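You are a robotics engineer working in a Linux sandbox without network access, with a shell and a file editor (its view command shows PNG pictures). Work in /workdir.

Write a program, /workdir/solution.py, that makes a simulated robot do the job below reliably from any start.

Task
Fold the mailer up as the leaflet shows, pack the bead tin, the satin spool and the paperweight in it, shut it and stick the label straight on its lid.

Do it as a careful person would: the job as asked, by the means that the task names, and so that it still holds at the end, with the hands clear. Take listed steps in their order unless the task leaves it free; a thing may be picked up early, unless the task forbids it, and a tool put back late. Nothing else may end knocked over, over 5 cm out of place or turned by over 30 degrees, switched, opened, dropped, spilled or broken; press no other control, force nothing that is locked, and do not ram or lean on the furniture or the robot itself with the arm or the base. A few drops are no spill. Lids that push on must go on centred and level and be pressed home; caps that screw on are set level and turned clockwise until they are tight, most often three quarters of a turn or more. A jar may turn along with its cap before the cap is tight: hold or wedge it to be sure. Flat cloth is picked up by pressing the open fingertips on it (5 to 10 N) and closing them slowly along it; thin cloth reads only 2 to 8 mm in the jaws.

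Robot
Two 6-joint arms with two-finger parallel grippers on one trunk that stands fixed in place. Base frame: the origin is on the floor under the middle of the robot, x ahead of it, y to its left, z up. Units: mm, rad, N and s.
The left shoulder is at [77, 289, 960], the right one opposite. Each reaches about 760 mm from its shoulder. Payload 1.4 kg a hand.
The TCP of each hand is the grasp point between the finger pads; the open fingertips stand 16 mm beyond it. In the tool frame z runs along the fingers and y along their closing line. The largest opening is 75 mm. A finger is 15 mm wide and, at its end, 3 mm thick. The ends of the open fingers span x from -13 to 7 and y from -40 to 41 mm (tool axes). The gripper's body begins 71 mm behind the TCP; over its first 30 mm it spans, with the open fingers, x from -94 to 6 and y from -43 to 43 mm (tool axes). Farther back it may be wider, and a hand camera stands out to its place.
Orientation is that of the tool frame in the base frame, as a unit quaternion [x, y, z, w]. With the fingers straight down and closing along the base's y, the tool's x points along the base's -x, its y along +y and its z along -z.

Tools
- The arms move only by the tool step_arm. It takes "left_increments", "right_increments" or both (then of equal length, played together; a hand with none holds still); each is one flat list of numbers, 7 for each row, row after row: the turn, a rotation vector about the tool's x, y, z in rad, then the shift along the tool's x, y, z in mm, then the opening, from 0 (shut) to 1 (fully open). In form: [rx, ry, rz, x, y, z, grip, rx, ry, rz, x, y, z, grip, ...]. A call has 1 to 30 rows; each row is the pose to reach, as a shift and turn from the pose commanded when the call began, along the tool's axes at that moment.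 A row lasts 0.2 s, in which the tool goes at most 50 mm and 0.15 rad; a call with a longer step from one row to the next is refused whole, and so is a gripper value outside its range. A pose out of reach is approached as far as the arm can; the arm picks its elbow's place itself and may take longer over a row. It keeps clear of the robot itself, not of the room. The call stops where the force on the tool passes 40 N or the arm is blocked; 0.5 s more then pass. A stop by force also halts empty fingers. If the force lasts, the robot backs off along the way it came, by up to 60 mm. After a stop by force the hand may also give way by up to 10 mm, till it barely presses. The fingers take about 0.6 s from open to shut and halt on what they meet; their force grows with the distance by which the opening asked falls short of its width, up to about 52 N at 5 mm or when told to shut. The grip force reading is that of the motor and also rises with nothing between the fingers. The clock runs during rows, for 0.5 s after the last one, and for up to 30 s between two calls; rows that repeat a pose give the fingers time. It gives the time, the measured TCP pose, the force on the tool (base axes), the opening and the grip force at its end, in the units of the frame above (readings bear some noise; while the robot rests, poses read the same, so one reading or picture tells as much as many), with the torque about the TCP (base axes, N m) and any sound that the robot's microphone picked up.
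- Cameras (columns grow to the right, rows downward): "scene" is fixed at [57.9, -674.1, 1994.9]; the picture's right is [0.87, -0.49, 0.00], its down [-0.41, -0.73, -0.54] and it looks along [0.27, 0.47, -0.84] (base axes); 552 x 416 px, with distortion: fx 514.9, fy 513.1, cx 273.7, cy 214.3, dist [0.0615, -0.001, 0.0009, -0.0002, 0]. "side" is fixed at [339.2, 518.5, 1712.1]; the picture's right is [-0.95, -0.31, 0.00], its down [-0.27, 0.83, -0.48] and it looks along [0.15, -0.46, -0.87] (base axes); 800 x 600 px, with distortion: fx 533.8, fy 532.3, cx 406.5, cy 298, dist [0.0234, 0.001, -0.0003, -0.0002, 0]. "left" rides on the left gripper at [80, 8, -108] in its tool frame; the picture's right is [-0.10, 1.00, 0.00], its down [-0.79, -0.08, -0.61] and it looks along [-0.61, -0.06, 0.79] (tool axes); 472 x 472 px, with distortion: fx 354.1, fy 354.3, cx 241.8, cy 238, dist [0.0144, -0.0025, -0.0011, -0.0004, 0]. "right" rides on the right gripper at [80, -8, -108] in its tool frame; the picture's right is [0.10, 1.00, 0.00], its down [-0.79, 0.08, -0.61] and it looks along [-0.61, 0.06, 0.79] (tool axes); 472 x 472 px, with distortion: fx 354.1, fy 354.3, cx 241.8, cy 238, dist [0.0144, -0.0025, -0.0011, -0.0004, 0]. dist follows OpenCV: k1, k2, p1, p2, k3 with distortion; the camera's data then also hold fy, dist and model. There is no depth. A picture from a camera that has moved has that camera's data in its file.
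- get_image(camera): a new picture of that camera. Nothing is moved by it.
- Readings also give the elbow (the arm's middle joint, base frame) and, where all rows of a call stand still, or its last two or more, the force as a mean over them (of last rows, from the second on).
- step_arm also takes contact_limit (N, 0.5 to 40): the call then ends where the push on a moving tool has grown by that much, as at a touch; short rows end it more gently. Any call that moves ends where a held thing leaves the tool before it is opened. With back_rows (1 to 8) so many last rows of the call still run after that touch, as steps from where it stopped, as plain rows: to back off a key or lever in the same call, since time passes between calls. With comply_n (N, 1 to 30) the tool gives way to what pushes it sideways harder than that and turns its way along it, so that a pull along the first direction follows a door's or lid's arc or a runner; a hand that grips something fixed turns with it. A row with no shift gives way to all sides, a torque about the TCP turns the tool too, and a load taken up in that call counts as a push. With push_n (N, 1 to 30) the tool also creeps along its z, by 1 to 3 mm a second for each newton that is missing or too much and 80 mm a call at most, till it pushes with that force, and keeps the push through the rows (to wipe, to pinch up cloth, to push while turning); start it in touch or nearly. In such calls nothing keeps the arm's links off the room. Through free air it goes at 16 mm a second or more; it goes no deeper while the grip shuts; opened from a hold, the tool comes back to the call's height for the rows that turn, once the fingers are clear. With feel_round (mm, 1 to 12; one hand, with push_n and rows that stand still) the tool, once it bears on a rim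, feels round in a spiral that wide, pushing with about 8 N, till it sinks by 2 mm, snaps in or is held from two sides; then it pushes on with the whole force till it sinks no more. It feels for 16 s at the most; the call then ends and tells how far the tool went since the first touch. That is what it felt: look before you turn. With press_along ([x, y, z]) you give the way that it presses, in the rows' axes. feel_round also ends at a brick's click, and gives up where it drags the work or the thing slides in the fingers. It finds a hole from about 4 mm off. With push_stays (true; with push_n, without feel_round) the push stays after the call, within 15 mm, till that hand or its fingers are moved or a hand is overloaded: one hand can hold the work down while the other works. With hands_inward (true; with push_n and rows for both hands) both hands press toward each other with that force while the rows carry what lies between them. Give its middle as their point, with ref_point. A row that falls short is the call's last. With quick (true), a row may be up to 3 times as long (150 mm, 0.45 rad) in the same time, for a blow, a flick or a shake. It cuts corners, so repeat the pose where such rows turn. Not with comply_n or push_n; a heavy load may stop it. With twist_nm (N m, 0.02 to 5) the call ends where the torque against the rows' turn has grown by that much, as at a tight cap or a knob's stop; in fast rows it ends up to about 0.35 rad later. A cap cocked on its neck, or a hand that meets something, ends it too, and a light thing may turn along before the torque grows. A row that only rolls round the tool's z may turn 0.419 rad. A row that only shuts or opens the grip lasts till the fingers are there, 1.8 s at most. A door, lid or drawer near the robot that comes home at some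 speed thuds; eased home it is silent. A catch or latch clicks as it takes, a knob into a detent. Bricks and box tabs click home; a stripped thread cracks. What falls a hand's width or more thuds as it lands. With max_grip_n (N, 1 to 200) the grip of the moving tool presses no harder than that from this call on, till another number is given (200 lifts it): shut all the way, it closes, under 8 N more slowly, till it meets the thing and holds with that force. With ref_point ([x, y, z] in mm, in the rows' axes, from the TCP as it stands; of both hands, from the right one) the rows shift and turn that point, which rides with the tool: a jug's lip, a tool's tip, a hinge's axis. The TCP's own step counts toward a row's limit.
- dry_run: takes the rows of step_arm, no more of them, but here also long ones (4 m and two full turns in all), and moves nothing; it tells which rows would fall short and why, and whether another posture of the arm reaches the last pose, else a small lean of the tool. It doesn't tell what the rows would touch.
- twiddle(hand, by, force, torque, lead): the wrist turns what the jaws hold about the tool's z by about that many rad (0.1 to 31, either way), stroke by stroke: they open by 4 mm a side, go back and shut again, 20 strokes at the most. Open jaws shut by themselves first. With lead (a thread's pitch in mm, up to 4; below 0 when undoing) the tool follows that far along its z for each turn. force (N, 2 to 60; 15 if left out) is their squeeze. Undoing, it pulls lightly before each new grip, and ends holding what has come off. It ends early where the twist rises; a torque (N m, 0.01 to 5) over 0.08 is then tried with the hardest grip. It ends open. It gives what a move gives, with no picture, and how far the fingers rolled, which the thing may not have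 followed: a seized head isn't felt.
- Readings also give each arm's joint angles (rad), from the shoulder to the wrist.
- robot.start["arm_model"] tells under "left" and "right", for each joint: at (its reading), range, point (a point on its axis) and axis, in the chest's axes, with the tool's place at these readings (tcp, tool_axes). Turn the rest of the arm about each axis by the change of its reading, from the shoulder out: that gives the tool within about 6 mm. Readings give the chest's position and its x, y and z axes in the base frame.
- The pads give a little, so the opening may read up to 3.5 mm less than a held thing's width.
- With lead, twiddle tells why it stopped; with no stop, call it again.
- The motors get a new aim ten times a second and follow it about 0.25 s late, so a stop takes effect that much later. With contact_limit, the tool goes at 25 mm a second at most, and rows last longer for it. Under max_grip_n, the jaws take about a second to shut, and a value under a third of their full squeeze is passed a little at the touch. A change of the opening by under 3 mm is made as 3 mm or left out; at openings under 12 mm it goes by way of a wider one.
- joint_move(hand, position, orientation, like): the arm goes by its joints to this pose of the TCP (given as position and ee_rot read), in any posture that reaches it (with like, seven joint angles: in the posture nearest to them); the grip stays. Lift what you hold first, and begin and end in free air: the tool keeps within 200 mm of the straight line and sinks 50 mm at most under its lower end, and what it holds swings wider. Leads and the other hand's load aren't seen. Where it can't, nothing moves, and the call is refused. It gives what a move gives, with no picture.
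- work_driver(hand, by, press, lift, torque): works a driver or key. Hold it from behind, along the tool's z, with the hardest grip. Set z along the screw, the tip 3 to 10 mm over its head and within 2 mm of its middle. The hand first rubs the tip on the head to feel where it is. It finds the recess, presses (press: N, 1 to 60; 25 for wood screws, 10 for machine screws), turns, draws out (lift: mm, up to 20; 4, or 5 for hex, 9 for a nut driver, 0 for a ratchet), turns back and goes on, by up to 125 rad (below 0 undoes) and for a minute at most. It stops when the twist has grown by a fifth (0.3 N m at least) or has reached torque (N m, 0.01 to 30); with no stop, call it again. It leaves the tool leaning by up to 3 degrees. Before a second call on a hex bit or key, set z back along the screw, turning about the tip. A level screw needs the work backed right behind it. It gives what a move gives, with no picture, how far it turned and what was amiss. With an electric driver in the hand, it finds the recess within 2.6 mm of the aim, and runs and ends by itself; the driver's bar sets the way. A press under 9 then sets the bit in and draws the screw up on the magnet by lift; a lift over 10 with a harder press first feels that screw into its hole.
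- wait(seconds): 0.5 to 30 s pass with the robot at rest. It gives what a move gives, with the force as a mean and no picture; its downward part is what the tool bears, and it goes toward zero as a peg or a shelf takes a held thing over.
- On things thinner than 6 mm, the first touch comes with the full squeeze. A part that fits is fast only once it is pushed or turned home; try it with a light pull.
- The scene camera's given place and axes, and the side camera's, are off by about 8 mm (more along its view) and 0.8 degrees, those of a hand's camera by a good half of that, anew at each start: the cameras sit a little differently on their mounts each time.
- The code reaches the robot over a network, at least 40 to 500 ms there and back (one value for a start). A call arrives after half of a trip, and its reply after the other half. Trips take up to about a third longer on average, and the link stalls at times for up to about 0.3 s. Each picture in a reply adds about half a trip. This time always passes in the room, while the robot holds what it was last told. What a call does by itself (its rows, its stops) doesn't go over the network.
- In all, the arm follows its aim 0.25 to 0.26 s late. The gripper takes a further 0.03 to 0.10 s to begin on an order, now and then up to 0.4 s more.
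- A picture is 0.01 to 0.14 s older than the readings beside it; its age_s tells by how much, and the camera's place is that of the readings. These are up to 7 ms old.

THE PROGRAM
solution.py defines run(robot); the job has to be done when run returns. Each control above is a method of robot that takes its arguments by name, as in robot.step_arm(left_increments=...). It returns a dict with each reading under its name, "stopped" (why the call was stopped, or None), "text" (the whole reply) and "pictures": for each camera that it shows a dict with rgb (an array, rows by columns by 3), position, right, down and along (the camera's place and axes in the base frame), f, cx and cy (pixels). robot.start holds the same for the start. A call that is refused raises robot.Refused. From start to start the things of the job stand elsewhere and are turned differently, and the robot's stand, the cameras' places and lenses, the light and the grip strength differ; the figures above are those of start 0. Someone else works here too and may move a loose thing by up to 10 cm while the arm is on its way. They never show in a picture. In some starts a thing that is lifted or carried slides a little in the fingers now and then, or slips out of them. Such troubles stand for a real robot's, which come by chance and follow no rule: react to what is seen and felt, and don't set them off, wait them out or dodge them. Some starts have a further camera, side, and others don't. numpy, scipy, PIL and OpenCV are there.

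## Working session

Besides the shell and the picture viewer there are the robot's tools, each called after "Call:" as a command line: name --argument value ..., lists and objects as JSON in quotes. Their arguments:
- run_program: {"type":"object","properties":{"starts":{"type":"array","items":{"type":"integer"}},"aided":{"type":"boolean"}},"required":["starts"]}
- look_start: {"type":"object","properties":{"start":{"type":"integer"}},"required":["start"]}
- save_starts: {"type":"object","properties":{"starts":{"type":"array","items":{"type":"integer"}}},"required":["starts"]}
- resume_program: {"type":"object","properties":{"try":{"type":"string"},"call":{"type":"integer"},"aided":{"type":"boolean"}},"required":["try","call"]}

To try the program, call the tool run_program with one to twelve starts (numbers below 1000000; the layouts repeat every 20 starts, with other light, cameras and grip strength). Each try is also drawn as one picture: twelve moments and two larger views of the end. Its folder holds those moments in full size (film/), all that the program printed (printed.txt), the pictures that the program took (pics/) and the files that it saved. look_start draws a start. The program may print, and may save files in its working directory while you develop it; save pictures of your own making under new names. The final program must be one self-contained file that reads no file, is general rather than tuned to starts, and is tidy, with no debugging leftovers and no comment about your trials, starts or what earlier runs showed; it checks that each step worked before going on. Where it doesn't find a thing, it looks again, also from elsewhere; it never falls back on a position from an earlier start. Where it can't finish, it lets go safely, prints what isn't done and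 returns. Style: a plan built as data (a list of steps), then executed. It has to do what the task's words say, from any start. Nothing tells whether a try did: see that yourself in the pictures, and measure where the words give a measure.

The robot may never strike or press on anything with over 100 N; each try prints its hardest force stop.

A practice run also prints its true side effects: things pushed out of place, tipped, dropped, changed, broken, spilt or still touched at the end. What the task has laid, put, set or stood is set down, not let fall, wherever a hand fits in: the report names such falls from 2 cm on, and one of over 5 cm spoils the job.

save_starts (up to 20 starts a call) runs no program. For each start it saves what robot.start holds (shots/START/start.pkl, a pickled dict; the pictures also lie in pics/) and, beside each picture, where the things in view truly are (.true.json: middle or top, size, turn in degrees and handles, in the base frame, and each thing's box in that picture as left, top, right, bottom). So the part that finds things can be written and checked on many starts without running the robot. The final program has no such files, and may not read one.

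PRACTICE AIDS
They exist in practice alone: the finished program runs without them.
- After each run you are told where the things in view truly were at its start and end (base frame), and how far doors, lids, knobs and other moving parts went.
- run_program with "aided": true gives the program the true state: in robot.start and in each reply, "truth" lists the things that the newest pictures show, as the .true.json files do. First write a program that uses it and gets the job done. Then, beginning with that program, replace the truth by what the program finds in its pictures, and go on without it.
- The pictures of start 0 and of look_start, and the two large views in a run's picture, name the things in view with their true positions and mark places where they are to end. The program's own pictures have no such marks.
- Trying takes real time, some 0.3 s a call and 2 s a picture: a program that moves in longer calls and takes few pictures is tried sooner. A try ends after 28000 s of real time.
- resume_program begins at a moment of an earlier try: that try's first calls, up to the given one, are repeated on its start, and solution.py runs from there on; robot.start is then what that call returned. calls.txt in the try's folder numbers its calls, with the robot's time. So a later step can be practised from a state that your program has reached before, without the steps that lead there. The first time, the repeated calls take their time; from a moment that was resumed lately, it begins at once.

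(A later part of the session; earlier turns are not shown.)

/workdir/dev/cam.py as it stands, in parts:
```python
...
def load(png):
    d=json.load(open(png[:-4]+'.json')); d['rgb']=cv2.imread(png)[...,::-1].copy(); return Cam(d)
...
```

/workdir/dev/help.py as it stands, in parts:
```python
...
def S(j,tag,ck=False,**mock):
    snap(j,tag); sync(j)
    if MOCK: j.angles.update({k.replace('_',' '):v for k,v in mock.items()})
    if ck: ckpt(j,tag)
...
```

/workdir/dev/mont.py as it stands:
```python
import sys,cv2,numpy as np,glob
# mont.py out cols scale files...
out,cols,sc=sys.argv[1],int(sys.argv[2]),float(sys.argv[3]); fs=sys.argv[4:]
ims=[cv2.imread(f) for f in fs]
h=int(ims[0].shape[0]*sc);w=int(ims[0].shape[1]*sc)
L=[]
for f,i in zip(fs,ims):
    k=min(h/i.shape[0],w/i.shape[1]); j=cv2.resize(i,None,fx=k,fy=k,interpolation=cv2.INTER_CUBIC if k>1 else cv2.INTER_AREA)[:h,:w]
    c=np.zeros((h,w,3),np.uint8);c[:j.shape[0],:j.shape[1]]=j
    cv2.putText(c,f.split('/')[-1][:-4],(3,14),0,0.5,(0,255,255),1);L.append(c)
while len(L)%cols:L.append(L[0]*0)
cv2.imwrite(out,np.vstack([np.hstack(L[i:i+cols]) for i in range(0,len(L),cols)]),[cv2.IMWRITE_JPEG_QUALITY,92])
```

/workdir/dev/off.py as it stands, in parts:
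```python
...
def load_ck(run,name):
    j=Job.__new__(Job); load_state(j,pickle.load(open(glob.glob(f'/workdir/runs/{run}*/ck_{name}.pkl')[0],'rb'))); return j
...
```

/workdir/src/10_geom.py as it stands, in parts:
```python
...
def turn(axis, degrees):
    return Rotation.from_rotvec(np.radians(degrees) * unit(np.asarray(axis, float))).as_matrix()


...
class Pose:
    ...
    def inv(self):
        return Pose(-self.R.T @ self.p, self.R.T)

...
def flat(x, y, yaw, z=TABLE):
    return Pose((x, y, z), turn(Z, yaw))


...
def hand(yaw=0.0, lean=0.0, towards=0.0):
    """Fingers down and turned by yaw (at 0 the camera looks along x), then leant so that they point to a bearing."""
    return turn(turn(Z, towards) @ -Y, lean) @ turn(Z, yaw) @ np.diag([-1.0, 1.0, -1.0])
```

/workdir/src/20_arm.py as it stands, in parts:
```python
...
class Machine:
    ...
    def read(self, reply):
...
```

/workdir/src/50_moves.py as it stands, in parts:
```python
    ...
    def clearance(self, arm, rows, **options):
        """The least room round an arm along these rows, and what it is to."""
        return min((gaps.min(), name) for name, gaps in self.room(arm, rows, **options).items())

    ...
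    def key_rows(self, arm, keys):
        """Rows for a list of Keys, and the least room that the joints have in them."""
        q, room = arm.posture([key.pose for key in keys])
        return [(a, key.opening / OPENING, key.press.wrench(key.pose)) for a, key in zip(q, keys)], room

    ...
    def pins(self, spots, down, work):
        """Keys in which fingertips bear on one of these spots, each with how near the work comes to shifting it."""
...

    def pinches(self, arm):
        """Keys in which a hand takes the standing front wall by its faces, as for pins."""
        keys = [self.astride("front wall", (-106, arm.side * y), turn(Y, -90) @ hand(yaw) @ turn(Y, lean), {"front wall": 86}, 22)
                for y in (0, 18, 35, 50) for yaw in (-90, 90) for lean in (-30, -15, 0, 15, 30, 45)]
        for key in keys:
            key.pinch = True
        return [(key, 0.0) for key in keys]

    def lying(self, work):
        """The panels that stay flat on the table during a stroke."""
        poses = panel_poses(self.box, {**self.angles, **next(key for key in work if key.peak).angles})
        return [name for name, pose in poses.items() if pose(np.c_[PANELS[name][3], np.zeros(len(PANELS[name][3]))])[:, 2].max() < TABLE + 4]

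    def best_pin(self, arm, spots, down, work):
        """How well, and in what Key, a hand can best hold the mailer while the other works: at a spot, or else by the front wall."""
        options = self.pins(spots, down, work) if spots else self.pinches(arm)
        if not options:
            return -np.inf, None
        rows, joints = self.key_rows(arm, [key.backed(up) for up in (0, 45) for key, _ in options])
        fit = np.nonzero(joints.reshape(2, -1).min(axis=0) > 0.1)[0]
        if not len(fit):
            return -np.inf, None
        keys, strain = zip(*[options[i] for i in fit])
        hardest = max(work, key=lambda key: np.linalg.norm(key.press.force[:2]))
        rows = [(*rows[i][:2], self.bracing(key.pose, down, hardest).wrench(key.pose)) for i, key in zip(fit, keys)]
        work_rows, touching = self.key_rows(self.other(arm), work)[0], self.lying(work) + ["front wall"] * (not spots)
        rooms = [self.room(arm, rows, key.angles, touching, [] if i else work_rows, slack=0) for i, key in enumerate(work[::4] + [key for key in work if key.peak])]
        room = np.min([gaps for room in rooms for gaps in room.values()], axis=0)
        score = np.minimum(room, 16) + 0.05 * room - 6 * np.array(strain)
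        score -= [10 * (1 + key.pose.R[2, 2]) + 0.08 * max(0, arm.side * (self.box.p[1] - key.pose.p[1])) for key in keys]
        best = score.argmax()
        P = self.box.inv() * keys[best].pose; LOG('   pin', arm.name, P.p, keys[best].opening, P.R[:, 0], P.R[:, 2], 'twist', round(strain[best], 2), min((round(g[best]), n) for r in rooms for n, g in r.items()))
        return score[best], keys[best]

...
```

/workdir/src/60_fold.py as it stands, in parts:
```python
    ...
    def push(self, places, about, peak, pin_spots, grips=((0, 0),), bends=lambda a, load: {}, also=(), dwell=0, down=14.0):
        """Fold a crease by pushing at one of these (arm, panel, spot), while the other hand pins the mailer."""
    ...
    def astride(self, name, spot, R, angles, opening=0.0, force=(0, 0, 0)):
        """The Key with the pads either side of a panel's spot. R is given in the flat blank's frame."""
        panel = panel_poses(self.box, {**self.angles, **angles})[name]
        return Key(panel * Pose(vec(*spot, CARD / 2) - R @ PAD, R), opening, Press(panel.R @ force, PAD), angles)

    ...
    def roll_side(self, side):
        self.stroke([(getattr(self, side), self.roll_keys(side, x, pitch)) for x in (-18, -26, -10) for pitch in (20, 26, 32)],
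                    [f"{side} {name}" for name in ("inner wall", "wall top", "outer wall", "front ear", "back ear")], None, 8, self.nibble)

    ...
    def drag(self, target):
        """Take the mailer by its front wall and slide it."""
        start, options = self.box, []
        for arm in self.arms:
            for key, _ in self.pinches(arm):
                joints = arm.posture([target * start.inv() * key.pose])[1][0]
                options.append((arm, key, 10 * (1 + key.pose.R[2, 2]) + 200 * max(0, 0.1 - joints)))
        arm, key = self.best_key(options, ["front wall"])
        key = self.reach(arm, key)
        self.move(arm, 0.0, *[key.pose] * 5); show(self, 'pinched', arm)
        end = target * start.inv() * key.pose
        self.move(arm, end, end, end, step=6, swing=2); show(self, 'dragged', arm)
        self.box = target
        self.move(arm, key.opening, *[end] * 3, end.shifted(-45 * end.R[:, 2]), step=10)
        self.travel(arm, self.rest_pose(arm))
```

```bash
cd /workdir && cat dev/help.py dev/mock.py dev/off.py dev/e5.py build.sh chk.sh last.sh
```

```text
import pickle, os, base64, zlib, traceback
np.set_printoptions(precision=1, suppress=True, linewidth=200)
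RESUME = None
PARTS = 3
def LOG(*a):
    print(*a, file=open('log.txt', 'a'))
class Proxy:
    def __init__(s, r, n=0):
        s.r, s.n, s.start, s.Refused = r, n, r.start, r.Refused; s.mark = 0; s.truth = {}; s.fresh = set(); s.note(r.start); s.npic = 0
    def note(s, r):
        if 'truth' in r:
            s.fresh = {t['name'] for t in r['truth']}
            for t in r['truth']: s.truth[t['name']] = dict(t, seen=s.n)
    def __getattr__(s, k):
        def f(*a, **kw):
            r = getattr(s.r, k)(*a, **kw); s.n += 1; s.note(r)
            if k == 'get_image': s.lastpic = r
            if 'text' in r:
                odd = [l for l in r['text'].split('\n') if l and not l.startswith(('t:', 'left_', 'right_', 'chest', 'left joints', 'right joints', 'taken'))]
                if odd or r.get('stopped'): LOG('   call', s.n, odd, r.get('stopped'))
            return r
        return f
def _plain(o):
    if isinstance(o, Pose): return ('__pose', o.p, o.R)
    if isinstance(o, Camera): return None
    if isinstance(o, Slab): return ('__slab', _plain(vars(o)))
    if isinstance(o, dict): return {k: _plain(v) for k, v in o.items() if not isinstance(k, Arm)}
    if isinstance(o, list): return [_plain(v) for v in o]
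    return o
def _rich(o):
    if isinstance(o, tuple) and len(o) == 2 and isinstance(o[0], str) and o[0] == '__slab':
        b = Slab.__new__(Slab); vars(b).update(_rich(o[1])); return b
    if isinstance(o, tuple) and len(o) == 3 and isinstance(o[0], str) and o[0] == '__pose': return Pose(o[1], o[2])
    if isinstance(o, dict): return {k: _rich(v) for k, v in o.items()}
    if isinstance(o, list): return [_rich(v) for v in o]
    return o
def state(j):
    return dict(n=j.robot.n, job=_plain({k: v for k, v in vars(j).items() if k not in ('robot', 'reply', 'left', 'right', 'arms')}), arms=[_plain(vars(a)) for a in j.arms])
def ckpt(j, name):
    pickle.dump(state(j), open(f'ck_{name}.pkl', 'wb')); LOG('== ckpt', name, 'call', j.robot.n, 't', j.reply['t'])
def load_state(j, S):
    j.arms = []
    for d in S['arms']:
        a = Arm.__new__(Arm); a.wrench = np.zeros(6); a.load = 0.0; vars(a).update(_rich(d)); j.arms.append(a)
    j.angles = dict.fromkeys(PANELS, 0.0); j.things = {}; j.down = 0
    j.left, j.right = j.arms; vars(j).update(_rich(S['job']))
def begin(robot):
    if RESUME is None:
        j = Job(Proxy(robot)); j.resumed = False; return j
    S = pickle.loads(zlib.decompress(base64.b64decode(RESUME)))
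    j = Job.__new__(Job); j.robot = Proxy(robot, S['n']); load_state(j, S); j.resumed = True
    j.reply = robot.start if 't' in robot.start else {'t': 0}
    return j
SHORT = {'left': 'L', 'right': 'R', 'front': 'f', 'back': 'b', 'wall': 'w', 'ear': 'e', 'outer': 'o', 'inner': 'i', 'top': 't', 'lid': 'lid', 'wing': 'wg'}
def hinges(j):
    T = j.robot.truth
    if 'mailer' not in T: return ''
    m = T['mailer']
    return "M%.0f,%.0f,%.0f" % tuple(m['centre']) + f" {m['yaw']+90:.0f} t{m['tilt']} " + ' '.join(''.join(SHORT.get(w, w) for w in n.split()[1:]) + f"={t['now']:.1f}" for n, t in T.items() if 'now' in t and n in j.robot.fresh and changed(n, t['now']))
_was = {}
def changed(n, v):
    if abs(v - _was.get(n, 0)) < .9: return False
    _was[n] = v; return True
def show(j, tag, *arms):
    if tag == 'off': j.robot.mark = j.robot.n
    s = ''
    for a in arms:
        B = j.box.inv(); s += f" {a.name[0]} at{B(a.pose.p)} err{B.R @ (a.pose.p - a.goal.p)} felt{B.R @ a.felt} op{a.opening}"
    LOG(f'{j.robot.n} {tag}{s} | {hinges(j)}'.replace('[ ', '[').replace('  ', ' '))
def snap(j, tag, *names):
    out = []
    for n in names or ('side',):
        c = j.picture(n); im = c.rgb
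        if n in j.fixed:
            u, v = c.at(j.fixed[n]).project(j.box((30, 0, 50))); r = c.focal[0] * 260 / np.linalg.norm(j.fixed[n].p - j.box.p); k = 236 / r
            im = cv2.warpAffine(im, np.array([[k, 0, 236 - k * u], [0, k, 236 - k * v]]), (472, 472), flags=cv2.INTER_CUBIC)
        cv2.imwrite(f's{j.robot.n:03d}_{tag}_{n}.png', im[..., ::-1]); out.append(c)
    LOG(f'{j.robot.n} snap {tag} | {hinges(j)}')
    return out
def run(robot):
    j = begin(robot)
    try:
        experiment(j)
    except Exception:
        LOG(traceback.format_exc()[-900:]); print('EXC')
def tru(j, name):
    return j.robot.truth['mailer ' + name]['now']
def sync(j):
    """box pose from the truth (the model's frame is off the true one by a fixed pose)"""
    m = j.robot.truth['mailer']; T = flat(*m['centre'][:2], m['yaw'] + 90)
    if not hasattr(j, 'off'): j.off = j.box * T.inv()
    j.box = j.off * T
    for n, t in j.robot.truth.items():
        if 'now' in t and t['seen'] >= j.robot.mark: j.angles[n[7:].replace(' flap', '').replace('lid tuck','tuck')] = t['now']
def slide_to(j, x, y, yaw):
    for _ in range(3):
        sync(j); T = j.off * flat(x, y, yaw); D = j.box.inv() * T
        if np.linalg.norm(D.p) < 12 and abs(D.yaw) < 4: break
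        j.slide(T)
        if MOCK: break
    sync(j)
MOCK = False
LAYOUTS = [([473, 375, -3], [479, -275, -8]), ([316, 414, -6], [378, -198, 14]), ([380, 499, 4], [388, -188, 157]), ([433, 442, -23], [382, -226, 15]), ([407, 473, -7], [390, -173, 14]), ([422, 376, -17], [450, -258, 9]), ([467, 346, -11], [420, -302, 3]), ([371, 490, 2], [297, -200, -4]), ([314, 480, -26], [359, -187, -12]), ([464, 511, -30], [463, -103, 0]), ([373, 363, 13], [370, -294, 8]), ([374, 392, -7], [361, -253, 2]), ([413, 430, 10], [455, -244, 155]), ([498, 459, -29], [474, -177, 18]), ([408, 413, -17], [398, -209, 16]), ([474, 324, 5], [427, -343, 0]), ([389, 331, 23], [328, -302, 4]), ([381, 425, 34], [303, -222, -16]), ([432, 378, -24], [430, -289, 3]), ([338, 528, -5], [374, -119, 7])]
def true_things(j, n):
    f, b = LAYOUTS[n % 20]; off = getattr(j, 'off', Pose())
    j.things = dict(feeder=block(off * flat(*f), 62, 62, 76), board=block(off * flat(*b), 130, 60, 28))
def pname(n): return n[7:].replace(' flap', '')
def sync(j):
    m = j.robot.truth['mailer']; T = flat(*m['centre'][:2], m['yaw'] + 90)
    if not hasattr(j, 'off'): j.off = j.box * T.inv()
    j.box = j.off * T
    seen = {pname(n): t for n, t in j.robot.truth.items() if 'now' in t and t['seen'] >= j.robot.mark}
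    for n, t in seen.items(): j.angles[n] = t['now']
    def up(n): return [] if n == 'floor' else [n] + up(PANELS[n][0])
    miss = sorted({p for n in seen for p in up(n)} - set(seen))
    if miss:
        def f(v):
            P = panel_poses(T, {**j.angles, **dict(zip(miss, v))}); out = [(v - [j.angles[k] for k in miss]) * .05]
            for n, t in seen.items():
                o = np.array(PANELS[n][3]); out.append(P[n]((*(o.min(0) + o.max(0)) / 2, 1.1)) - t['centre'])
            return np.concatenate(out)
        j.angles.update(zip(miss, least_squares(f, [j.angles[k] for k in miss], loss='soft_l1').x))
    LOG('  state', ' '.join(''.join(SHORT.get(w, w) for w in n.split()) + f"={a:.0f}" + '?' * (n not in seen) for n, a in j.angles.items() if abs(a) > 3))
def S(j,tag,ck=False,**mock):
    snap(j,tag); sync(j)
    if MOCK: j.angles.update({k.replace('_',' '):v for k,v in mock.items()})
    if ck: ckpt(j,tag)
DEEP=False
def adopt(j, n):
    j.robot.n = n
    if not MOCK: j.read(j.robot.start)
    for a in j.arms:
        if not MOCK: a.sent, a.aim, a.grip = a.tcp, a.q.copy(), a.opening / 75
        a.wrench = np.zeros(6)

def true_items(j):
    T = j.robot.truth
    if MOCK: T = {t['name']: t for t in __import__('json').load(open('/workdir/shots/14/pics/000_scene.true.json'))['things']}
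    j.items = {n: j.off * flat(*T[n]['centre'][:2], T[n]['yaw'], T[n]['foot_top_z'][1]) for n in ('bead tin', 'satin spool', 'paperweight', 'label') if n in T}
def items_in_box(j):
    T = j.robot.truth
    if not MOCK: LOG('  items', [(n, j.box.inv()(j.off(T[n]['centre'])), T[n]['yaw'], T[n]['tilt']) for n in ('bead tin', 'satin spool', 'paperweight', 'label') if n in j.robot.fresh])
# dry check of solution.py against a kinematic stand-in: python3 dev/mock.py [start]
import sys,pickle,os,shutil
os.makedirs('/tmp/mock',exist_ok=True); os.chdir('/tmp/mock')
for f in os.listdir('.'): os.remove(f)
exec(compile(open('/workdir/solution.py').read(),'solution.py','exec'))
class Mock:
    class Refused(Exception): pass
    def __init__(s,n):
        s.start=pickle.load(open(f'/workdir/shots/{n%20}/start.pkl','rb')); s.t=0
        s.arms=[Arm(s.start,k) for k in ('left','right')]
        if RESUME:
            j=Job.__new__(Job); load_state(j,pickle.loads(zlib.decompress(base64.b64decode(RESUME)))); s.arms=j.arms
        s.start.update(s.reply(),pictures=s.start['pictures'])
    def reply(s):
        r=dict(t=s.t,stopped=None,text='',pictures={})
        for a in s.arms:
            q=np.zeros(7); q[a.joints]=a.q; p,R,_,_=a.chain(a.q)
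            r.update({a.name+'_position':p,a.name+'_ee_rot':Rotation.from_matrix(R).as_quat(),a.name+'_joint angles':q,a.name+'_opening':a.grip*75,a.name+'_contact_force':[0,0,0],a.name+'_finger_force':0})
        return r
    def step_arm(s,**k):
        for a in s.arms:
            rows=k.get(a.name+'_increments')
            if rows is None: continue
            base=a.sent; rows=np.reshape(rows,(-1,7))
            for r in rows:
                T=base*Pose(r[3:6],exp_rot(r[:3]))
                def f(q):
                    p,R,_,_=a.chain(q); return np.r_[(p-T.p)/200,log_rot(R@T.R.T)]
                q0=a.qc if hasattr(a,'qc') else a.q
                a.qc=least_squares(f,q0).x; a.drift=np.clip(a.drift+(a.qc-q0)/.004,-1,1)
            a.q=a.qc-a.drift*STICTION; a.sent=T; a.grip=rows[-1,6]
        s.t+=.2*max(len(v)/7 for n,v in k.items() if n.endswith("increments"))+.5
        return s.reply()
    def wait(s,seconds): s.t+=seconds; return s.reply()
    def get_image(s,camera): return dict(text='',pictures={camera:s.start['pictures'][camera]})
MOCK=True
Arm.pose=property(lambda a:a.goal)
Job.calibrate=lambda s,a:None
tru=lambda j,n:20
def sync(j):
    j.off=Pose()
m=Mock(int(sys.argv[1]) if len(sys.argv)>1 else 14); run(m)
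L=open('log.txt').read() if os.path.exists('log.txt') else ''
print('mock t',round(m.t), L[L.find('Traceback'):][-600:] if 'Traceback' in L or 'Error' in L or 'Failed' in L else 'ok')
# offline helpers
import glob,json,pickle,sys,os
src=''.join(open(f).read() for f in sorted(glob.glob('/workdir/src/[0-8]*.py')))+open('/workdir/dev/help.py').read()
exec(compile(src,'lib','exec'))
def LOG(*a): print(*a)
def pic(path):
    d=json.load(open(path.replace('.png','.json'))); d['rgb']=cv2.imread(path)[...,::-1]; return Camera(d)
def load_ck(run,name):
    j=Job.__new__(Job); load_state(j,pickle.load(open(glob.glob(f'/workdir/runs/{run}*/ck_{name}.pkl')[0],'rb'))); return j
def nominal_q(a,cam,q0):
    T=cam.pose*a.mount.inv()
    def f(q):
        p,R,_,_=a.chain(q); return np.r_[(p-T.p)/200,log_rot(R@T.R.T)]
    return least_squares(f,q0).x
def experiment(j):
    j.drag(j.off*flat(360,70,-28)); snap(j,'p','scene'); sync(j); true_items(j)
    for n,y,l in (('paperweight',33,0),('satin spool',-33,0),('bead tin',33,1)):
        j.pack(n,y,l); snap(j,n.split()[-1],'scene'); sync(j); items_in_box(j)
    ckpt(j,'packed')
#!/bin/bash
# build.sh exp.py [run checkpoint] : library + dev helpers + experiment
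cd /workdir; cat src/[0-8]*.py dev/help.py "$1" > solution.py
if [ -n "$2" ]; then python3 - "$2" "$3" >> solution.py <<'P'
import sys,pickle,base64,zlib,glob
f=glob.glob(f'runs/{sys.argv[1]}*/ck_{sys.argv[2]}.pkl');assert len(f)==1,f
b=open(f[0],'rb').read();print('\nRESUME =',repr(base64.b64encode(zlib.compress(b))))
print('resume',f[0].split('/')[1],'call',pickle.loads(b)['n'],file=sys.stderr)
P
fi
python3 -m py_compile solution.py
#!/bin/bash
# chk.sh exp run ckpt : build and mock
cd /workdir; ./build.sh "$@" && python3 dev/mock.py ${S:-14} && grep -E "${G:-stroke|slide|travel}" /tmp/mock/log.txt | sed -E 's/np.float64//g; s/\(([-0-9]+\.[0-9])[0-9]+\)/\1/g' | cut -c1-${W:-170}
#!/bin/bash
# last.sh [cols scale] : log and montage of the last run
cd /workdir; d=$(ls -d runs/* | tail -1); date +%T; echo $d; sed -E "s/np.float64//g; s/([0-9]\.[0-9])[0-9]{4,}/\1/g" $d/log.txt | sed -E "s/\| M[0-9,]+ -?[0-9]+ t0/|/; s/ op0.0//; s/\[ /[/g; s/  +/ /g" | grep -vE "${X:-^   pin }" | cut -c1-${W:-170} | tail -n ${N:-60}
rm -f v/m.jpg; ls $d/s*_*.png >/dev/null 2>&1 && python3 dev/mont.py v/m.jpg ${1:-4} ${2:-0.85} $(ls $d/s[0-9]*.png)
```

```bash
cd /workdir && ls runs/072*/ runs/072*/film v/ | head -90; python3 -c "
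import json
for t in json.load(open('shots/14/pics/000_side.true.json'))['things']: print({k:v for k,v in t.items() if k!='box'})
" | cut -c1-330
```

```text
runs/072_start14/:
calls.txt
ck_packed.pkl
film
film.png
log.txt
pics
printed.txt
s444_p_scene.png
s456_paperweight_scene.png
s467_spool_scene.png
s478_tin_scene.png
solution.py

runs/072_start14/film:
00_1023s.png
01_1081s.png
02_1081s.png
03_1140s.png
04_1201s.png
05_1236s.png
06_1236s.png
07_1276s.png
08_1308s.png
09_1341s.png
10_1341s.png
11_1341s.png

v/:
cal14.pkl
cal_005_start1.pkl
cal_005_start14.pkl
lay.jpg
m.jpg
o1
o1.png
o2
o2.png
o3.png
o4.png
o5.png
o6.png
o7.png
o8.png
o9.png
ova0.jpg
ova12.jpg
ovb0.jpg
ovb12.jpg
t.jpg
{'name': 'mailer', 'centre': [356.0, 108.0, 741.0], 'size': [176.0, 108.0, 3.0], 'yaw': -88.0, 'tilt': 0, 'foot_top_z': [740.0, 743.0]}
{'name': 'bead tin', 'centre': [399.0, -214.0, 758.0], 'size': [48.0, 48.0, 18.0], 'yaw': -74.0, 'tilt': 0, 'foot_top_z': [749.0, 767.0]}
{'name': 'mailer inside', 'top': [360.0, 108.0, 743.0], 'size': [132.0, 81.0], 'yaw': -88.0}
{'name': 'satin spool', 'centre': [312.0, -230.0, 758.0], 'size': [50.0, 50.0, 18.0], 'yaw': -74.0, 'tilt': 0, 'foot_top_z': [749.0, 767.0]}
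{'name': 'paperweight', 'centre': [482.0, -185.0, 758.0], 'size': [48.0, 48.0, 18.0], 'yaw': -68.0, 'tilt': 0, 'foot_top_z': [749.0, 767.0]}
{'name': 'label', 'centre': [371.0, 424.0, 815.0], 'size': [60.0, 90.0, 0.0], 'yaw': -107.0, 'tilt': 0, 'foot_top_z': [814.0, 816.0]}
{'name': 'mailer left outer wall', 'centre': [352.0, 228.0, 741.0], 'moves': 'turns', 'axis': [1.0, 0.04, 0.0], 'pivot': [353.0, 196.0, 741.0], 'now': -0.0, 'shut_open': [90.0, 0.0]}
{'name': 'mailer left wall top', 'centre': [350.0, 263.0, 741.0], 'moves': 'turns', 'axis': [1.0, 0.04, 0.0], 'pivot': [351.0, 259.0, 741.0], 'now': 0.0, 'shut_open': [90.0, 0.0]}
{'name': 'mailer left front ear', 'centre': [268.0, 213.0, 741.0], 'handles': [[271.0, 232.0, 741.0]], 'moves': 'turns', 'axis': [1.0, 0.04, 0.0], 'pivot': [267.0, 190.0, 741.0], 'now': -0.0, 'shut_open': [90.0, 0.0]}
{'name': 'mailer left back ear', 'centre': [436.0, 220.0, 741.0], 'handles': [[432.0, 238.0, 741.0]], 'moves': 'turns', 'axis': [1.0, 0.04, 0.0], 'pivot': [439.0, 196.0, 741.0], 'now': 0.0, 'shut_open': [90.0, 0.0]}
{'name': 'mailer front wall', 'centre': [271.0, 105.0, 741.0], 'moves': 'turns', 'axis': [-0.04, 1.0, 0.0], 'pivot': [302.0, 106.0, 741.0], 'now': 0.0, 'shut_open': [90.0, 0.0]}
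{'name': 'mailer left inner wall', 'centre': [349.0, 297.0, 741.0], 'handles': [[348.0, 320.0, 741.0]], 'moves': 'turns', 'axis': [1.0, 0.04, 0.0], 'pivot': [350.0, 266.0, 741.0], 'now': 0.0, 'shut_open': [90.0, 0.0]}
{'name': 'mailer back wall', 'centre': [442.0, 111.0, 741.0], 'moves': 'turns', 'axis': [0.04, -1.0, 0.0], 'pivot': [410.0, 110.0, 741.0], 'now': -0.0, 'shut_open': [90.0, 0.0]}
{'name': 'mailer left lid wing', 'centre': [522.0, 215.0, 741.0], 'handles': [[532.0, 238.0, 741.0]], 'moves': 'turns', 'axis': [1.0, 0.04, 0.0], 'pivot': [521.0, 191.0, 741.0], 'now': 0.0, 'shut_open': [90.0, 0.0]}
{'name': 'mailer lid', 'centre': [526.0, 115.0, 741.0], 'moves': 'turns', 'axis': [0.04, -1.0, 0.0], 'pivot': [473.0, 113.0, 741.0], 'now': -0.0, 'shut_open': [90.0, 0.0]}
{'name': 'mailer right outer wall', 'centre': [361.0, -12.0, 741.0], 'moves': 'turns', 'axis': [-1.0, -0.04, 0.0], 'pivot': [360.0, 20.0, 741.0], 'now': -0.0, 'shut_open': [90.0, 0.0]}
```

```bash
cd /workdir && python3 -c "
from PIL import Image
im=Image.open('runs/072_start14/film.png'); print(im.size)
w,h=im.size
im.convert('RGB').save('v/t.jpg',quality=85)
"; ls start0/pics; cat runs/072*/log.txt | tail -5 | cut -c1-300
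```

```text
(1280, 1000)
000_left.json
000_left.png
000_right.json
000_right.png
000_scene.json
000_scene.png
000_side.json
000_side.png
476 out r at[-12.4 33.1 88.4] err[-0.4 0.1 -1.8] felt[0.2 -0.5 0.7] op55.9 | M358,67,741 -28 t0 
478 snap tin | M358,67,741 -28 t0 
  state fw=89 bw=90 Lfe=90 Lbe=90 Low=90 Lwt=89 Liw=90 Rfe=90? Rbe=90? Row=90 Rwt=89 Riw=90
  items [('bead tin', array([-0.9, 35.8, 30. ]), -72.0, 0), ('satin spool', array([ -1.5, -31.4,  12. ]), -72.0, 0), ('paperweight', array([-1.7, 33.1, 12. ]), -27.0, 0), ('label', array([-156.1,  321.3,   75. ]), -107.0, 0)]
== ckpt packed call 478 t 1340.7
```

View /workdir/v/t.jpg

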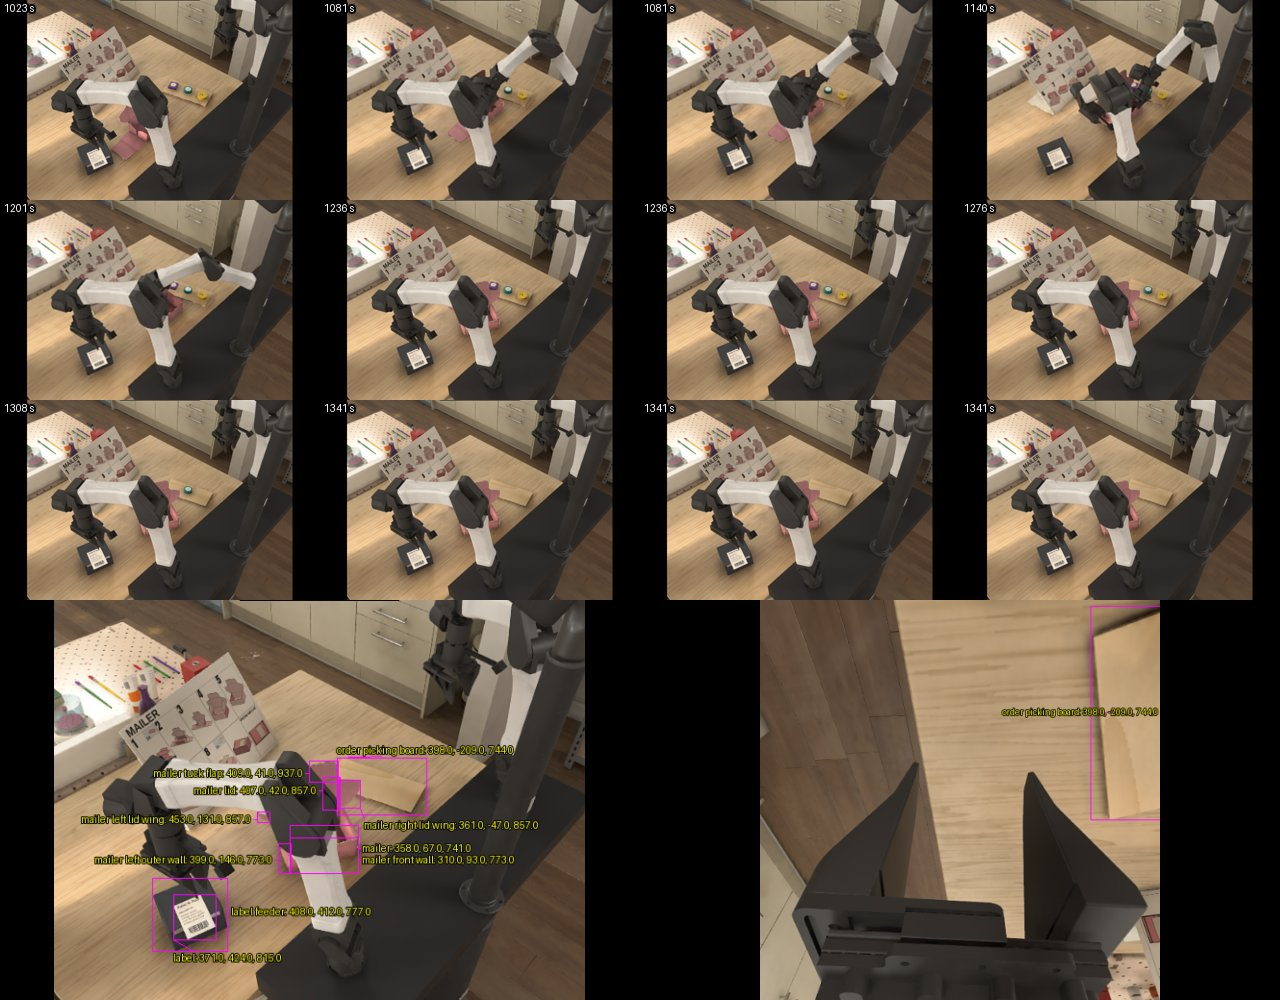

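```bash
cd /workdir && python3 - <<'P'
import re
s=open('src/50_moves.py').read()
old=s[s.index('    def pinches(self, arm):'):s.index('    def lying(self, work):')]
new='''    def pinches(self, arm, name):
        """Keys in which a hand takes the standing front wall, or the lid by way of a flat wing, by its faces, as for pins."""
        if name == "lid":
            keys = [self.astride(name, (x, arm.side * 68), turn(Y, 90) @ hand(yaw) @ turn(Y, lean * arm.side * np.sign(yaw)), {}, 30)
                    for x in (190, 198) for yaw in (-90, 90) for lean in (-38, -48, -58, -68)]
        else:
            keys = [self.astride(name, (-106, arm.side * y), turn(Y, -90) @ hand(yaw) @ turn(Y, lean), {name: max(86, self.angles[name])}, 22)
                    for y in (0, 18, 35, 50) for yaw in (-90, 90) for lean in (-30, -15, 0, 15, 30, 45)]
        for key in keys:
            key.pinch = True
        return [(key, 0.0) for key in keys]

'''
s=s.replace(old,new)
s=s.replace('''at a spot, or else by the front wall."""
        options = self.pins(spots, down, work) if spots else self.pinches(arm)''','''at a spot, or by a named panel."""
        named = isinstance(spots, str)
        options = self.pinches(arm, spots) if named else self.pins(spots, down, work)''')
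s=s.replace('''self.lying(work) + ["front wall"] * (not spots)''','''self.lying(work) + [spots, arm.name + " lid wing"][:named * (1 + (spots == "lid"))]''')
open('src/50_moves.py','w').write(s)
s=open('src/60_fold.py').read()
s=s.replace('''"back ear")], None, 8, self.nibble)''','''"back ear")], "front wall", 8, self.nibble)''')
s=s.replace("self.pinches(arm):",'self.pinches(arm, "front wall"):')
open('src/60_fold.py','w').write(s)
P
cat > src/75_lid.py <<'P'

    # ------------------------------------------------------------ shutting

    def fold_tuck(self, peak, dwell=0):
        places = [(arm, "tuck", (264, arm.side * y)) for arm in self.arms for y in (0, 25)]
        self.push(places, "tuck", peak, "lid", ((24, 1), (24, -1), (0, 0)), dwell=dwell, down=3)

    def fold_wing(self, side, peak, dwell=0):
        s, wing = 1 if side == "left" else -1, side + " lid wing"
        places = [(arm, wing, (x, s * y)) for arm in self.arms for x, y in ((166, 119), (180, 120))]
        self.push(places, wing, peak, "front wall", ((24, 1), (24, -1), (0, 0)), dwell=dwell, down=6)
P
cat > dev/e5.py <<'P'
def experiment(j):
    j.drag(j.off*flat(360,40,0)); S(j,'placed',True)
    j.fold_tuck(130); S(j,'tuck',True)
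    j.fold_wing('left',150); S(j,'lwing',True)
    j.fold_wing('right',150); S(j,'rwing',True)
P
time G='push|stroke|travel|best_key|pin ' W=220 ./chk.sh dev/e5.py 072 packed
```

```text
EXC
mock t 24 Traceback (most recent call last):
  File "solution.py", line 1397, in run
  File "solution.py", line 1459, in experiment
  File "solution.py", line 1307, in fold_tuck
  File "solution.py", line 993, in push
Failed: there is no room to fold the tuck


  best_key 18.0 right [-54.4  -0.   42.1] [-0. -1. -0. -1.  0. -0.  0.  0. -1.]
  push tuck 130 [(0.8), (1.9), (0.8), (0.8), (1.9), (0.8), (1.9), (0.8), (0.5), (1.9), (0.6), (0.4)] inf () False
  File "solution.py", line 993, in pushresume 072_start14 call 478

real	0m11.046s
user	0m12.087s
sys	0m0.287s
```

```bash
cd /workdir && cat > /tmp/t1.py <<'P'
exec(open('/workdir/dev/off.py').read())
j=load_ck('072','packed'); j.box=flat(360,40,0)
for arm in j.arms:
    o=j.pinches(arm,'lid')[:8]
    rows,jo=j.key_rows(arm,[k for k,_ in o])
    for (k,_),r,a in zip(o,rows,jo):
        P=j.box.inv()*k.pose
        print(arm.name,P.p,P.R[:,0],P.R[:,2],np.degrees(r[0]),round(a,2), j.clearance(arm,[r],touching=['lid',arm.name+' lid wing'],other_rows=[]))
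P
python3 /tmp/t1.py | sed -E 's/np.float64//g; s/([0-9]\.[0-9])[0-9]{4,}/\1/g'
```

```text
left [ 56.1  74.8 128.4] [0.  0.8 0.6] [-0.   0.6 -0.8] [ 40.   76.4  21.2 114.2 115.9 -39.8] -1.0 ((-20.6), 'tuck')
left [ 56.2  76.2 129.7] [0.  0.7 0.7] [-0.   0.7 -0.7] [ 41.7  89.7   0.4 129.  122.3 -35.4] -1.0 ((-12.5), 'tuck')
left [ 56.2  77.3 131.2] [0.  0.5 0.8] [-0.   0.8 -0.5] [ 43.1  91.1   4.8 131.9 128.1 -30.3] -1.0 ((-38.0), 'right lid wing')
left [ 56.2  78.2 133. ] [0.  0.4 0.9] [-0.   0.9 -0.4] [ 44.1  93.6   7.4 136.5 133.4 -24.4] -1.0 ((-31.0), 'right lid wing')
left [ 56.1  74.8 128.4] [-0.  -0.8 -0.6] [-0.   0.6 -0.8] [ 33.3  59.   42.8 107.6 118.8 133.9] -0.34 ((-16.9), 'tuck')
left [ 56.2  76.2 129.7] [-0.  -0.7 -0.7] [-0.   0.7 -0.7] [ 36.   78.2   9.4 131.3 124.7 141. ] -1.0 ((-14.9), 'tuck')
left [ 56.2  77.3 131.2] [-0.  -0.5 -0.8] [-0.   0.8 -0.5] [ 38.4  84.6   2.7 141.1 130.  148.4] -1.0 ((-20.0), 'tuck')
left [ 56.2  78.2 133. ] [-0.  -0.4 -0.9] [-0.   0.9 -0.4] [ 40.5  86.7   5.4 147.  134.8 156.5] -1.0 ((-35.9), 'tuck')
right [ 56.1 -74.8 128.4] [-0.   0.8 -0.6] [-0.  -0.6 -0.8] [ 42.6  76.4   7.7 121.1 114.4 141.2] -1.0 ((-6.5), 'tuck')
right [ 56.2 -76.2 129.7] [-0.   0.7 -0.7] [-0.  -0.7 -0.7] [ 44.9  71.   23.2 118.1 120.  146.3] -1.0 ((-21.1), 'tuck')
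right [ 56.2 -77.3 131.2] [-0.   0.5 -0.8] [-0.  -0.8 -0.5] [ 47.   73.6  23.  123.6 125.2 151.7] -1.0 ((-36.7), 'tuck')
right [ 56.2 -78.2 133. ] [-0.   0.4 -0.9] [-0.  -0.9 -0.4] [ 49.   73.8  28.  126.5 130.1 157.3] -1.0 ((-15.4), 'tuck')
right [ 56.1 -74.8 128.4] [ 0.  -0.8  0.6] [-0.  -0.6 -0.8] [ 48.4  81.9   7.6 113.1 112.7 -36.1] -1.0 ((-29.7), 'tuck')
right [ 56.2 -76.2 129.7] [ 0.  -0.7  0.7] [-0.  -0.7 -0.7] [ 50.   84.8   7.3 117.6 118.5 -32.9] -1.0 ((-23.3), 'tuck')
right [ 56.2 -77.3 131.2] [ 0.  -0.5  0.8] [-0.  -0.8 -0.5] [ 51.5  76.7  29.9 110.3 123.9 -29.6] -1.0 ((-12.6), 'left lid wing')
right [ 56.2 -78.2 133. ] [ 0.  -0.4  0.9] [-0.  -0.9 -0.4] [ 52.4  91.5   7.1 128.6 128.7 -24.9] -1.0 ((1.6), 'left lid wing')
```

```bash
cd /workdir && sed -i 's/for lean in (-38, -48, -58, -68)\]/for lean in (38, 48, 58, 68)]/' src/50_moves.py && time G='push|stroke|travel|best_key|pin ' W=220 ./chk.sh dev/e5.py 072 packed
```

```text
mock t 154 ok
  best_key 18.0 right [-54.4  -0.   42.1] [-0. -1. -0. -1.  0. -0.  0.  0. -1.]
   pin left [ 56.2  57.8 133. ] 30 [ 0.  -0.4  0.9] [-0.  -0.9 -0.4] twist 0.0 (4, 'tuck')
   pin left [ 56.2  57.8 133. ] 30 [ 0.  -0.4  0.9] [-0.  -0.9 -0.4] twist 0.0 (4, 'tuck')
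   pin left [ 56.2  57.8 133. ] 30 [ 0.  -0.4  0.9] [-0.  -0.9 -0.4] twist 0.0 (4, 'tuck')
   pin left [ 56.2  57.8 133. ] 30 [ 0.  -0.4  0.9] [-0.  -0.9 -0.4] twist 0.0 (4, 'tuck')
   pin left [ 56.2  57.8 133. ] 30 [ 0.  -0.4  0.9] [-0.  -0.9 -0.4] twist 0.0 (4, 'tuck')
   pin left [ 56.2  57.8 133. ] 30 [ 0.  -0.4  0.9] [-0.  -0.9 -0.4] twist 0.0 (4, 'tuck')
   pin right [ 56.4 -58.7 139.2] 30 [-0.  -0.5 -0.8] [-0.   0.8 -0.5] twist 0.0 (-2, 'tuck')
   pin right [ 56.4 -58.7 139.2] 30 [-0.  -0.5 -0.8] [-0.   0.8 -0.5] twist 0.0 (-2, 'tuck')
   pin left [ 56.2  57.8 133. ] 30 [ 0.  -0.4  0.9] [-0.  -0.9 -0.4] twist 0.0 (4, 'tuck')
   pin left [ 56.2  57.8 133. ] 30 [ 0.  -0.4  0.9] [-0.  -0.9 -0.4] twist 0.0 (4, 'tuck')
   pin right [ 56.4 -58.7 139.2] 30 [-0.  -0.5 -0.8] [-0.   0.8 -0.5] twist 0.0 (-2, 'tuck')
   pin right [ 56.4 -58.7 139.2] 30 [-0.  -0.5 -0.8] [-0.   0.8 -0.5] twist 0.0 (-2, 'tuck')
  push tuck 130 [(0.8), (1.9), (0.8), (0.8), (1.9), (0.8), (1.9), (0.8), (0.5), (1.9), (0.6), (0.4)] 17.030086332307658 ('tuck', (0, 0), -2.2) ('right', (21.3, 'lid'), 'slant', [1, 2, 2, 2, 2, 2])
491 pin l at[56.2 57.8 133. ] err[0. 0. 0.] felt[-0.1 0. -0.5] op0.0 | 
   pin right [-54.4 -12.5  43.6] 22 [ 0.  -0.9 -0.5] [ 0.   0.5 -0.9] twist 0.0 (22, 'tuck')
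  push left lid wing 150 [(1.3), (1.0), (1.1), (1.0), (0.7), (0.8), (52.6), (34.4), (3453.8), (18.1), (16.1), (9.5)] 0.6635727733134008 ('left lid wing', (24, -1), 15.7) ('left', (15.6, 'lid'), 'slant', [2, 1, 2, 1, 2, 2
508 pin r at[-54.4 -12.5 43.6] err[0. 0. 0.] felt[-0.3 -0.4 -0.3] op0.0 | 
   pin left [-54.4  -5.5  43.6] 22 [ 0.   0.9 -0.5] [ 0.  -0.5 -0.9] twist 0.0 (16, 'tuck')
  push right lid wing 150 [(8.6), (15.7), (16.4), (2.8), (5.5), (4.0), (1.4), (1.9), (1.8), (2.1), (1.5), (1.9)] 1.5107051358406625 ('right lid wing', (24, 1), 14.6) ('right', (15.4, 'tuck'), 'slant', [2, 1, 1, 1, 2, 1, 
527 pin l at[-54.4 -5.5 43.6] err[0. 0. 0.] felt[-0.4 0.3 -0.1] op0.0 | resume 072_start14 call 478

real	0m41.511s
user	0m46.277s
sys	0m0.466s
```

Call:
resume_program --try "072_start14" --call 478 --aided true

```text
start 14: the program ran to its end; ended at 1556 s after 62 calls; force stops 0; side effects: none; picture: runs/073_start14/film.png
truly, at the start (base frame, mm): mailer middle [356.0, 108.0, 741.0], turned -88.0 degrees; bead tin middle [399.0, -214.0, 758.0], turned -74.0 degrees; mailer inside top [360.0, 108.0, 743.0], turned -88.0 degrees; satin spool middle [312.0, -230.0, 758.0], turned -74.0 degrees; paperweight middle [482.0, -185.0, 758.0], turned -68.0 degrees; label middle [371.0, 424.0, 815.0], turned -107.0 degrees; mailer left outer wall middle [352.0, 228.0, 741.0], turned to -0.0 degrees (shut 90.0, open 0.0); mailer left wall top middle [350.0, 263.0, 741.0], turned to 0.0 degrees (shut 90.0, open 0.0); mailer left front ear middle [268.0, 213.0, 741.0], turned to -0.0 degrees (shut 90.0, open 0.0); mailer left back ear middle [436.0, 220.0, 741.0], turned to 0.0 degrees (shut 90.0, open 0.0); mailer front wall middle [271.0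, 105.0, 741.0], turned to 0.0 degrees (shut 90.0, open 0.0); mailer left inner wall middle [349.0, 297.0, 741.0], turned to 0.0 degrees (shut 90.0, open 0.0); mailer back wall middle [442.0, 111.0, 741.0], turned to -0.0 degrees (shut 90.0, open 0.0); mailer left lid wing middle [522.0, 215.0, 741.0], turned to 0.0 degrees (shut 90.0, open 0.0); mailer lid middle [526.0, 115.0, 741.0], turned to -0.0 degrees (shut 90.0, open 0.0); mailer right outer wall middle [361.0, -12.0, 741.0], turned to -0.0 degrees (shut 90.0, open 0.0)
truly, at the end (base frame, mm): mailer middle [353.0, 35.0, 741.0], turned -89.0 degrees; satin spool middle [352.0, 3.0, 752.0], turned -43.0 degrees; label middle [371.0, 424.0, 815.0], turned -107.0 degrees; label feeder middle [408.0, 412.0, 777.0], turned -107.0 degrees; order picking board middle [398.0, -209.0, 744.0], turned -74.0 degrees; mailer left lid wing middle [399.0, 136.0, 857.0], turned to 1.0 degrees (shut 90.0, open 0.0); mailer left outer wall middle [351.0, 123.0, 773.0], turned to 89.6 degrees (shut 90.0, open 0.0); mailer right lid wing middle [382.0, -47.0, 855.0], turned to 75.7 degrees (shut 90.0, open 0.0); mailer tuck flap middle [389.0, 36.0, 936.0], turned to 9.8 degrees (shut 90.0, open 0.0); mailer right wall top middle [355.0, -50.0, 805.0], turned to 89.0 degrees (shut 90.0, open 0.0); mailer lid middle [402.0, 36.0, 857.0], turned to 6.6 degrees (shut 90.0, open 0.0); mailer right outer wall middle [355.0, -54.0, 773.0], turned to 89.6 degrees (shut 90.0, open 0.0); mailer right inner wall middle [355.0, -47.0, 774.0], turned to 90.3 degrees (shut 90.0, open 0.0); mailer front wall middle [299.0, 33.0, 773.0], turned to 90.1 degrees (shut 90.0, open 0.0)
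truly, parts that move: mailer left outer wall turns from 90 (shut) to 0 (open) degrees: -0 at the start, -0 to 89.6 on the way, 89.6 at the end; mailer left wall top turns from 90 (shut) to 0 (open) degrees: 0 at the start, 0 to 0 on the way, 0 at the end; mailer left front ear turns from 90 (shut) to 0 (open) degrees: -0 at the start, -0 to -0 on the way, -0 at the end; mailer left back ear turns from 90 (shut) to 0 (open) degrees: 0 at the start, 0 to 0 on the way, 0 at the end; mailer front wall turns from 90 (shut) to 0 (open) degrees: 0 at the start, 0 to 91.2 on the way, 90.1 at the end; mailer left inner wall turns from 90 (shut) to 0 (open) degrees: 0 at the start, 0 to 0 on the way, 0 at the end; mailer back wall turns from 90 (shut) to 0 (open) degrees: -0 at the start, -0 to 91.2 on the way, 89.3 at the end; mailer left lid wing turns from 90 (shut) to 0 (open) degrees: 0 at the start, 0 to 14.4 on the way, 1 at the end
```

```bash
cd /workdir && N=100 X='^ pin |push|lag|slide|best_key|stroke' W=200 ./last.sh 4 0.85
```

```text
05:31:23
runs/073_start14
483 pinched r at[-55.5 0.2 41.9] err[-3.4 0.8 -0.3] felt[0.4 0.1 -0.4] op2.5 | Low=89.6 fw=89.8 lid=-0.9 bw=89.5 Rwt=89.2 Riw=90.2 Row=89.6
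484 dragged r at[-35.3 -48.9 42.6] err[-4.1 -1. 0.3] felt[0.7 0.3 -0.7] op2.5 | 
487 snap placed | 
 state fw=90 bw=90 Lfe=90? Lbe=90? Low=90 Lwt=89? Liw=90? Rfe=90? Rbe=90? Row=90 Rwt=89 Riw=90
== ckpt placed call 487 t 1367.3
491 pin l at[56. 59.4 133.7] err[-0. 1.6 0.7] felt[0.2 -0.5 -3. ] op2.3 | 
493 [11] r at[52.1 -24.7 208. ] err[-2.1 0.3 -3.2] felt[-3. -0.4 -0. ] | tuckflap=9.1
496 [82] r at[36.2 -19.9 188.8] err[34.7 7.9 10.5] felt[-5.5 -1.1 -5.7] | Llidwg=1.2 tuckflap=30.7 lid=2.3
498 [130] r at[48.2 -18.9 156.3] err[42.3 8.5 11.8] felt[-3.5 -1. -4.3] | tuckflap=19.3 lid=1.2 bw=91.1
499 off | tuckflap=16.0 lid=-0.6
504 snap tuck | tuckflap=12.9 lid=-1.5
 state fw=90 bw=90 tuck=13 Lfe=90? Lbe=90? Low=90 Lwt=89? Liw=90? Rfe=90? Rbe=90? Row=90 Rwt=89 Riw=90
== ckpt tuck call 504 t 1431.9
508 pin r at[-52.7 -9.7 44.1] err[1.1 2.8 0.5] felt[0. -0.6 -5.8] op2.5 | 
510 [11] l at[31. 118.6 124.7] err[-5. -0.9 -2.6] felt[-1.4 -0.3 0.5] op24.4 | Llidwg=9.8 lid=4.5
513 [81] l at[13.6 91.4 130.3] err[17.2 3.9 6.4] felt[-3.7 -3.1 -0.1] op24.4 | M354,34,743 0 t1 Llidwg=4.6 fw=91.1 tuckflap=9.9 lid=18.8
516 [150] l at[24.4 46.6 125.5] err[20.1 0. 13.8] felt[-1.2 -0.3 -0.6] op24.4 | Llidwg=1.3 fw=90.1 tuckflap=12.7 lid=22.3
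517 off | M352,35,742 1 t1 Llidwg=2.3 fw=91.0 tuckflap=9.7 lid=19.2
522 snap lwing | Llidwg=1.0 fw=90.1 lid=9.5
 state fw=90 bw=91 lid=10 tuck=10 Lfe=90? Lbe=90? Low=90 Lwt=89? Liw=90? Rfe=90? Rbe=90? Row=90 Rwt=89 Riw=90
== ckpt lwing call 522 t 1487.0
526 pin l at[-50.7 -3.2 42.4] err[3.3 2.3 -1.1] felt[-0.5 -0.3 -5.7] op2.5 | 
528 [11] r at[21.7 -120.3 118.4] err[-3.7 1.3 -2.5] felt[-1.5 0.3 -0.8] op24.6 | Rlidwg=9.5 lid=16.5
531 [80] r at[-12.2 -88.6 111.5] err[-2.3 3.4 0.6] felt[-0.3 0.9 0. ] op24.6 | Rlidwg=87.2 lid=10.6
534 [150] r at[14.4 -46.1 115.6] err[11.7 2. 6. ] felt[0.3 -0.5 0.8] op24.6 | Rlidwg=149.3 lid=4.6 bw=89.2
535 off | Rlidwg=77.8 lid=6.6
540 snap rwing | Rlidwg=75.7
 state fw=90 bw=89 lid=7 tuck=10 Lfe=90? Lbe=90? Low=90 Lwt=89? Liw=90? Rfe=90? Rbe=90? Row=90 Rwt=89 Riw=90 Rlidwg=76
== ckpt rwing call 540 t 1556.1
```

```bash
cd /workdir && ls runs/073*/film; sed -n '490,500p' runs/073*/calls.txt | cut -c1-150; grep -E "^49[3-9]|^51[0-7]" runs/073*/log.txt | cut -c1-200
```

```text
00_1213s.png
01_1213s.png
02_1280s.png
03_1280s.png
04_1341s.png
05_1341s.png
06_1413s.png
07_1413s.png
08_1514s.png
09_1514s.png
10_1556s.png
11_1556s.png
490 1395.8 s step_arm
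491 1397.2 s step_arm
492 1402.6 s step_arm
493 1404.8 s step_arm
494 1406.5 s step_arm
495 1408.5 s step_arm
496 1410.7 s step_arm
497 1412.9 s step_arm
498 1414.3 s step_arm
499 1417.3 s step_arm
500 1422.7 s step_arm
493 [11] r at[52.1 -24.7 208. ] err[-2.1 0.3 -3.2] felt[-3. -0.4 -0. ] op0.0 | M358,39,742 0 t0 tuckflap=9.1
496 [82] r at[36.2 -19.9 188.8] err[34.7 7.9 10.5] felt[-5.5 -1.1 -5.7] op0.0 | M358,40,741 -1 t0 Llidwg=1.2 tuckflap=30.7 lid=2.3
498 [130] r at[48.2 -18.9 156.3] err[42.3 8.5 11.8] felt[-3.5 -1. -4.3] op0.0 | M357,39,741 -1 t0 tuckflap=19.3 lid=1.2 bw=91.1
499 off | M349,34,742 -2 t0 tuckflap=16.0 lid=-0.6
510 [11] l at[31. 118.6 124.7] err[-5. -0.9 -2.6] felt[-1.4 -0.3 0.5] op24.4 | M355,34,742 0 t0 Llidwg=9.8 lid=4.5
513 [81] l at[13.6 91.4 130.3] err[17.2 3.9 6.4] felt[-3.7 -3.1 -0.1] op24.4 | M354,34,743 0 t1 Llidwg=4.6 fw=91.1 tuckflap=9.9 lid=18.8
516 [150] l at[24.4 46.6 125.5] err[20.1 0. 13.8] felt[-1.2 -0.3 -0.6] op24.4 | M353,33,741 0 t0 Llidwg=1.3 fw=90.1 tuckflap=12.7 lid=22.3
517 off | M352,35,742 1 t1 Llidwg=2.3 fw=91.0 tuckflap=9.7 lid=19.2
```

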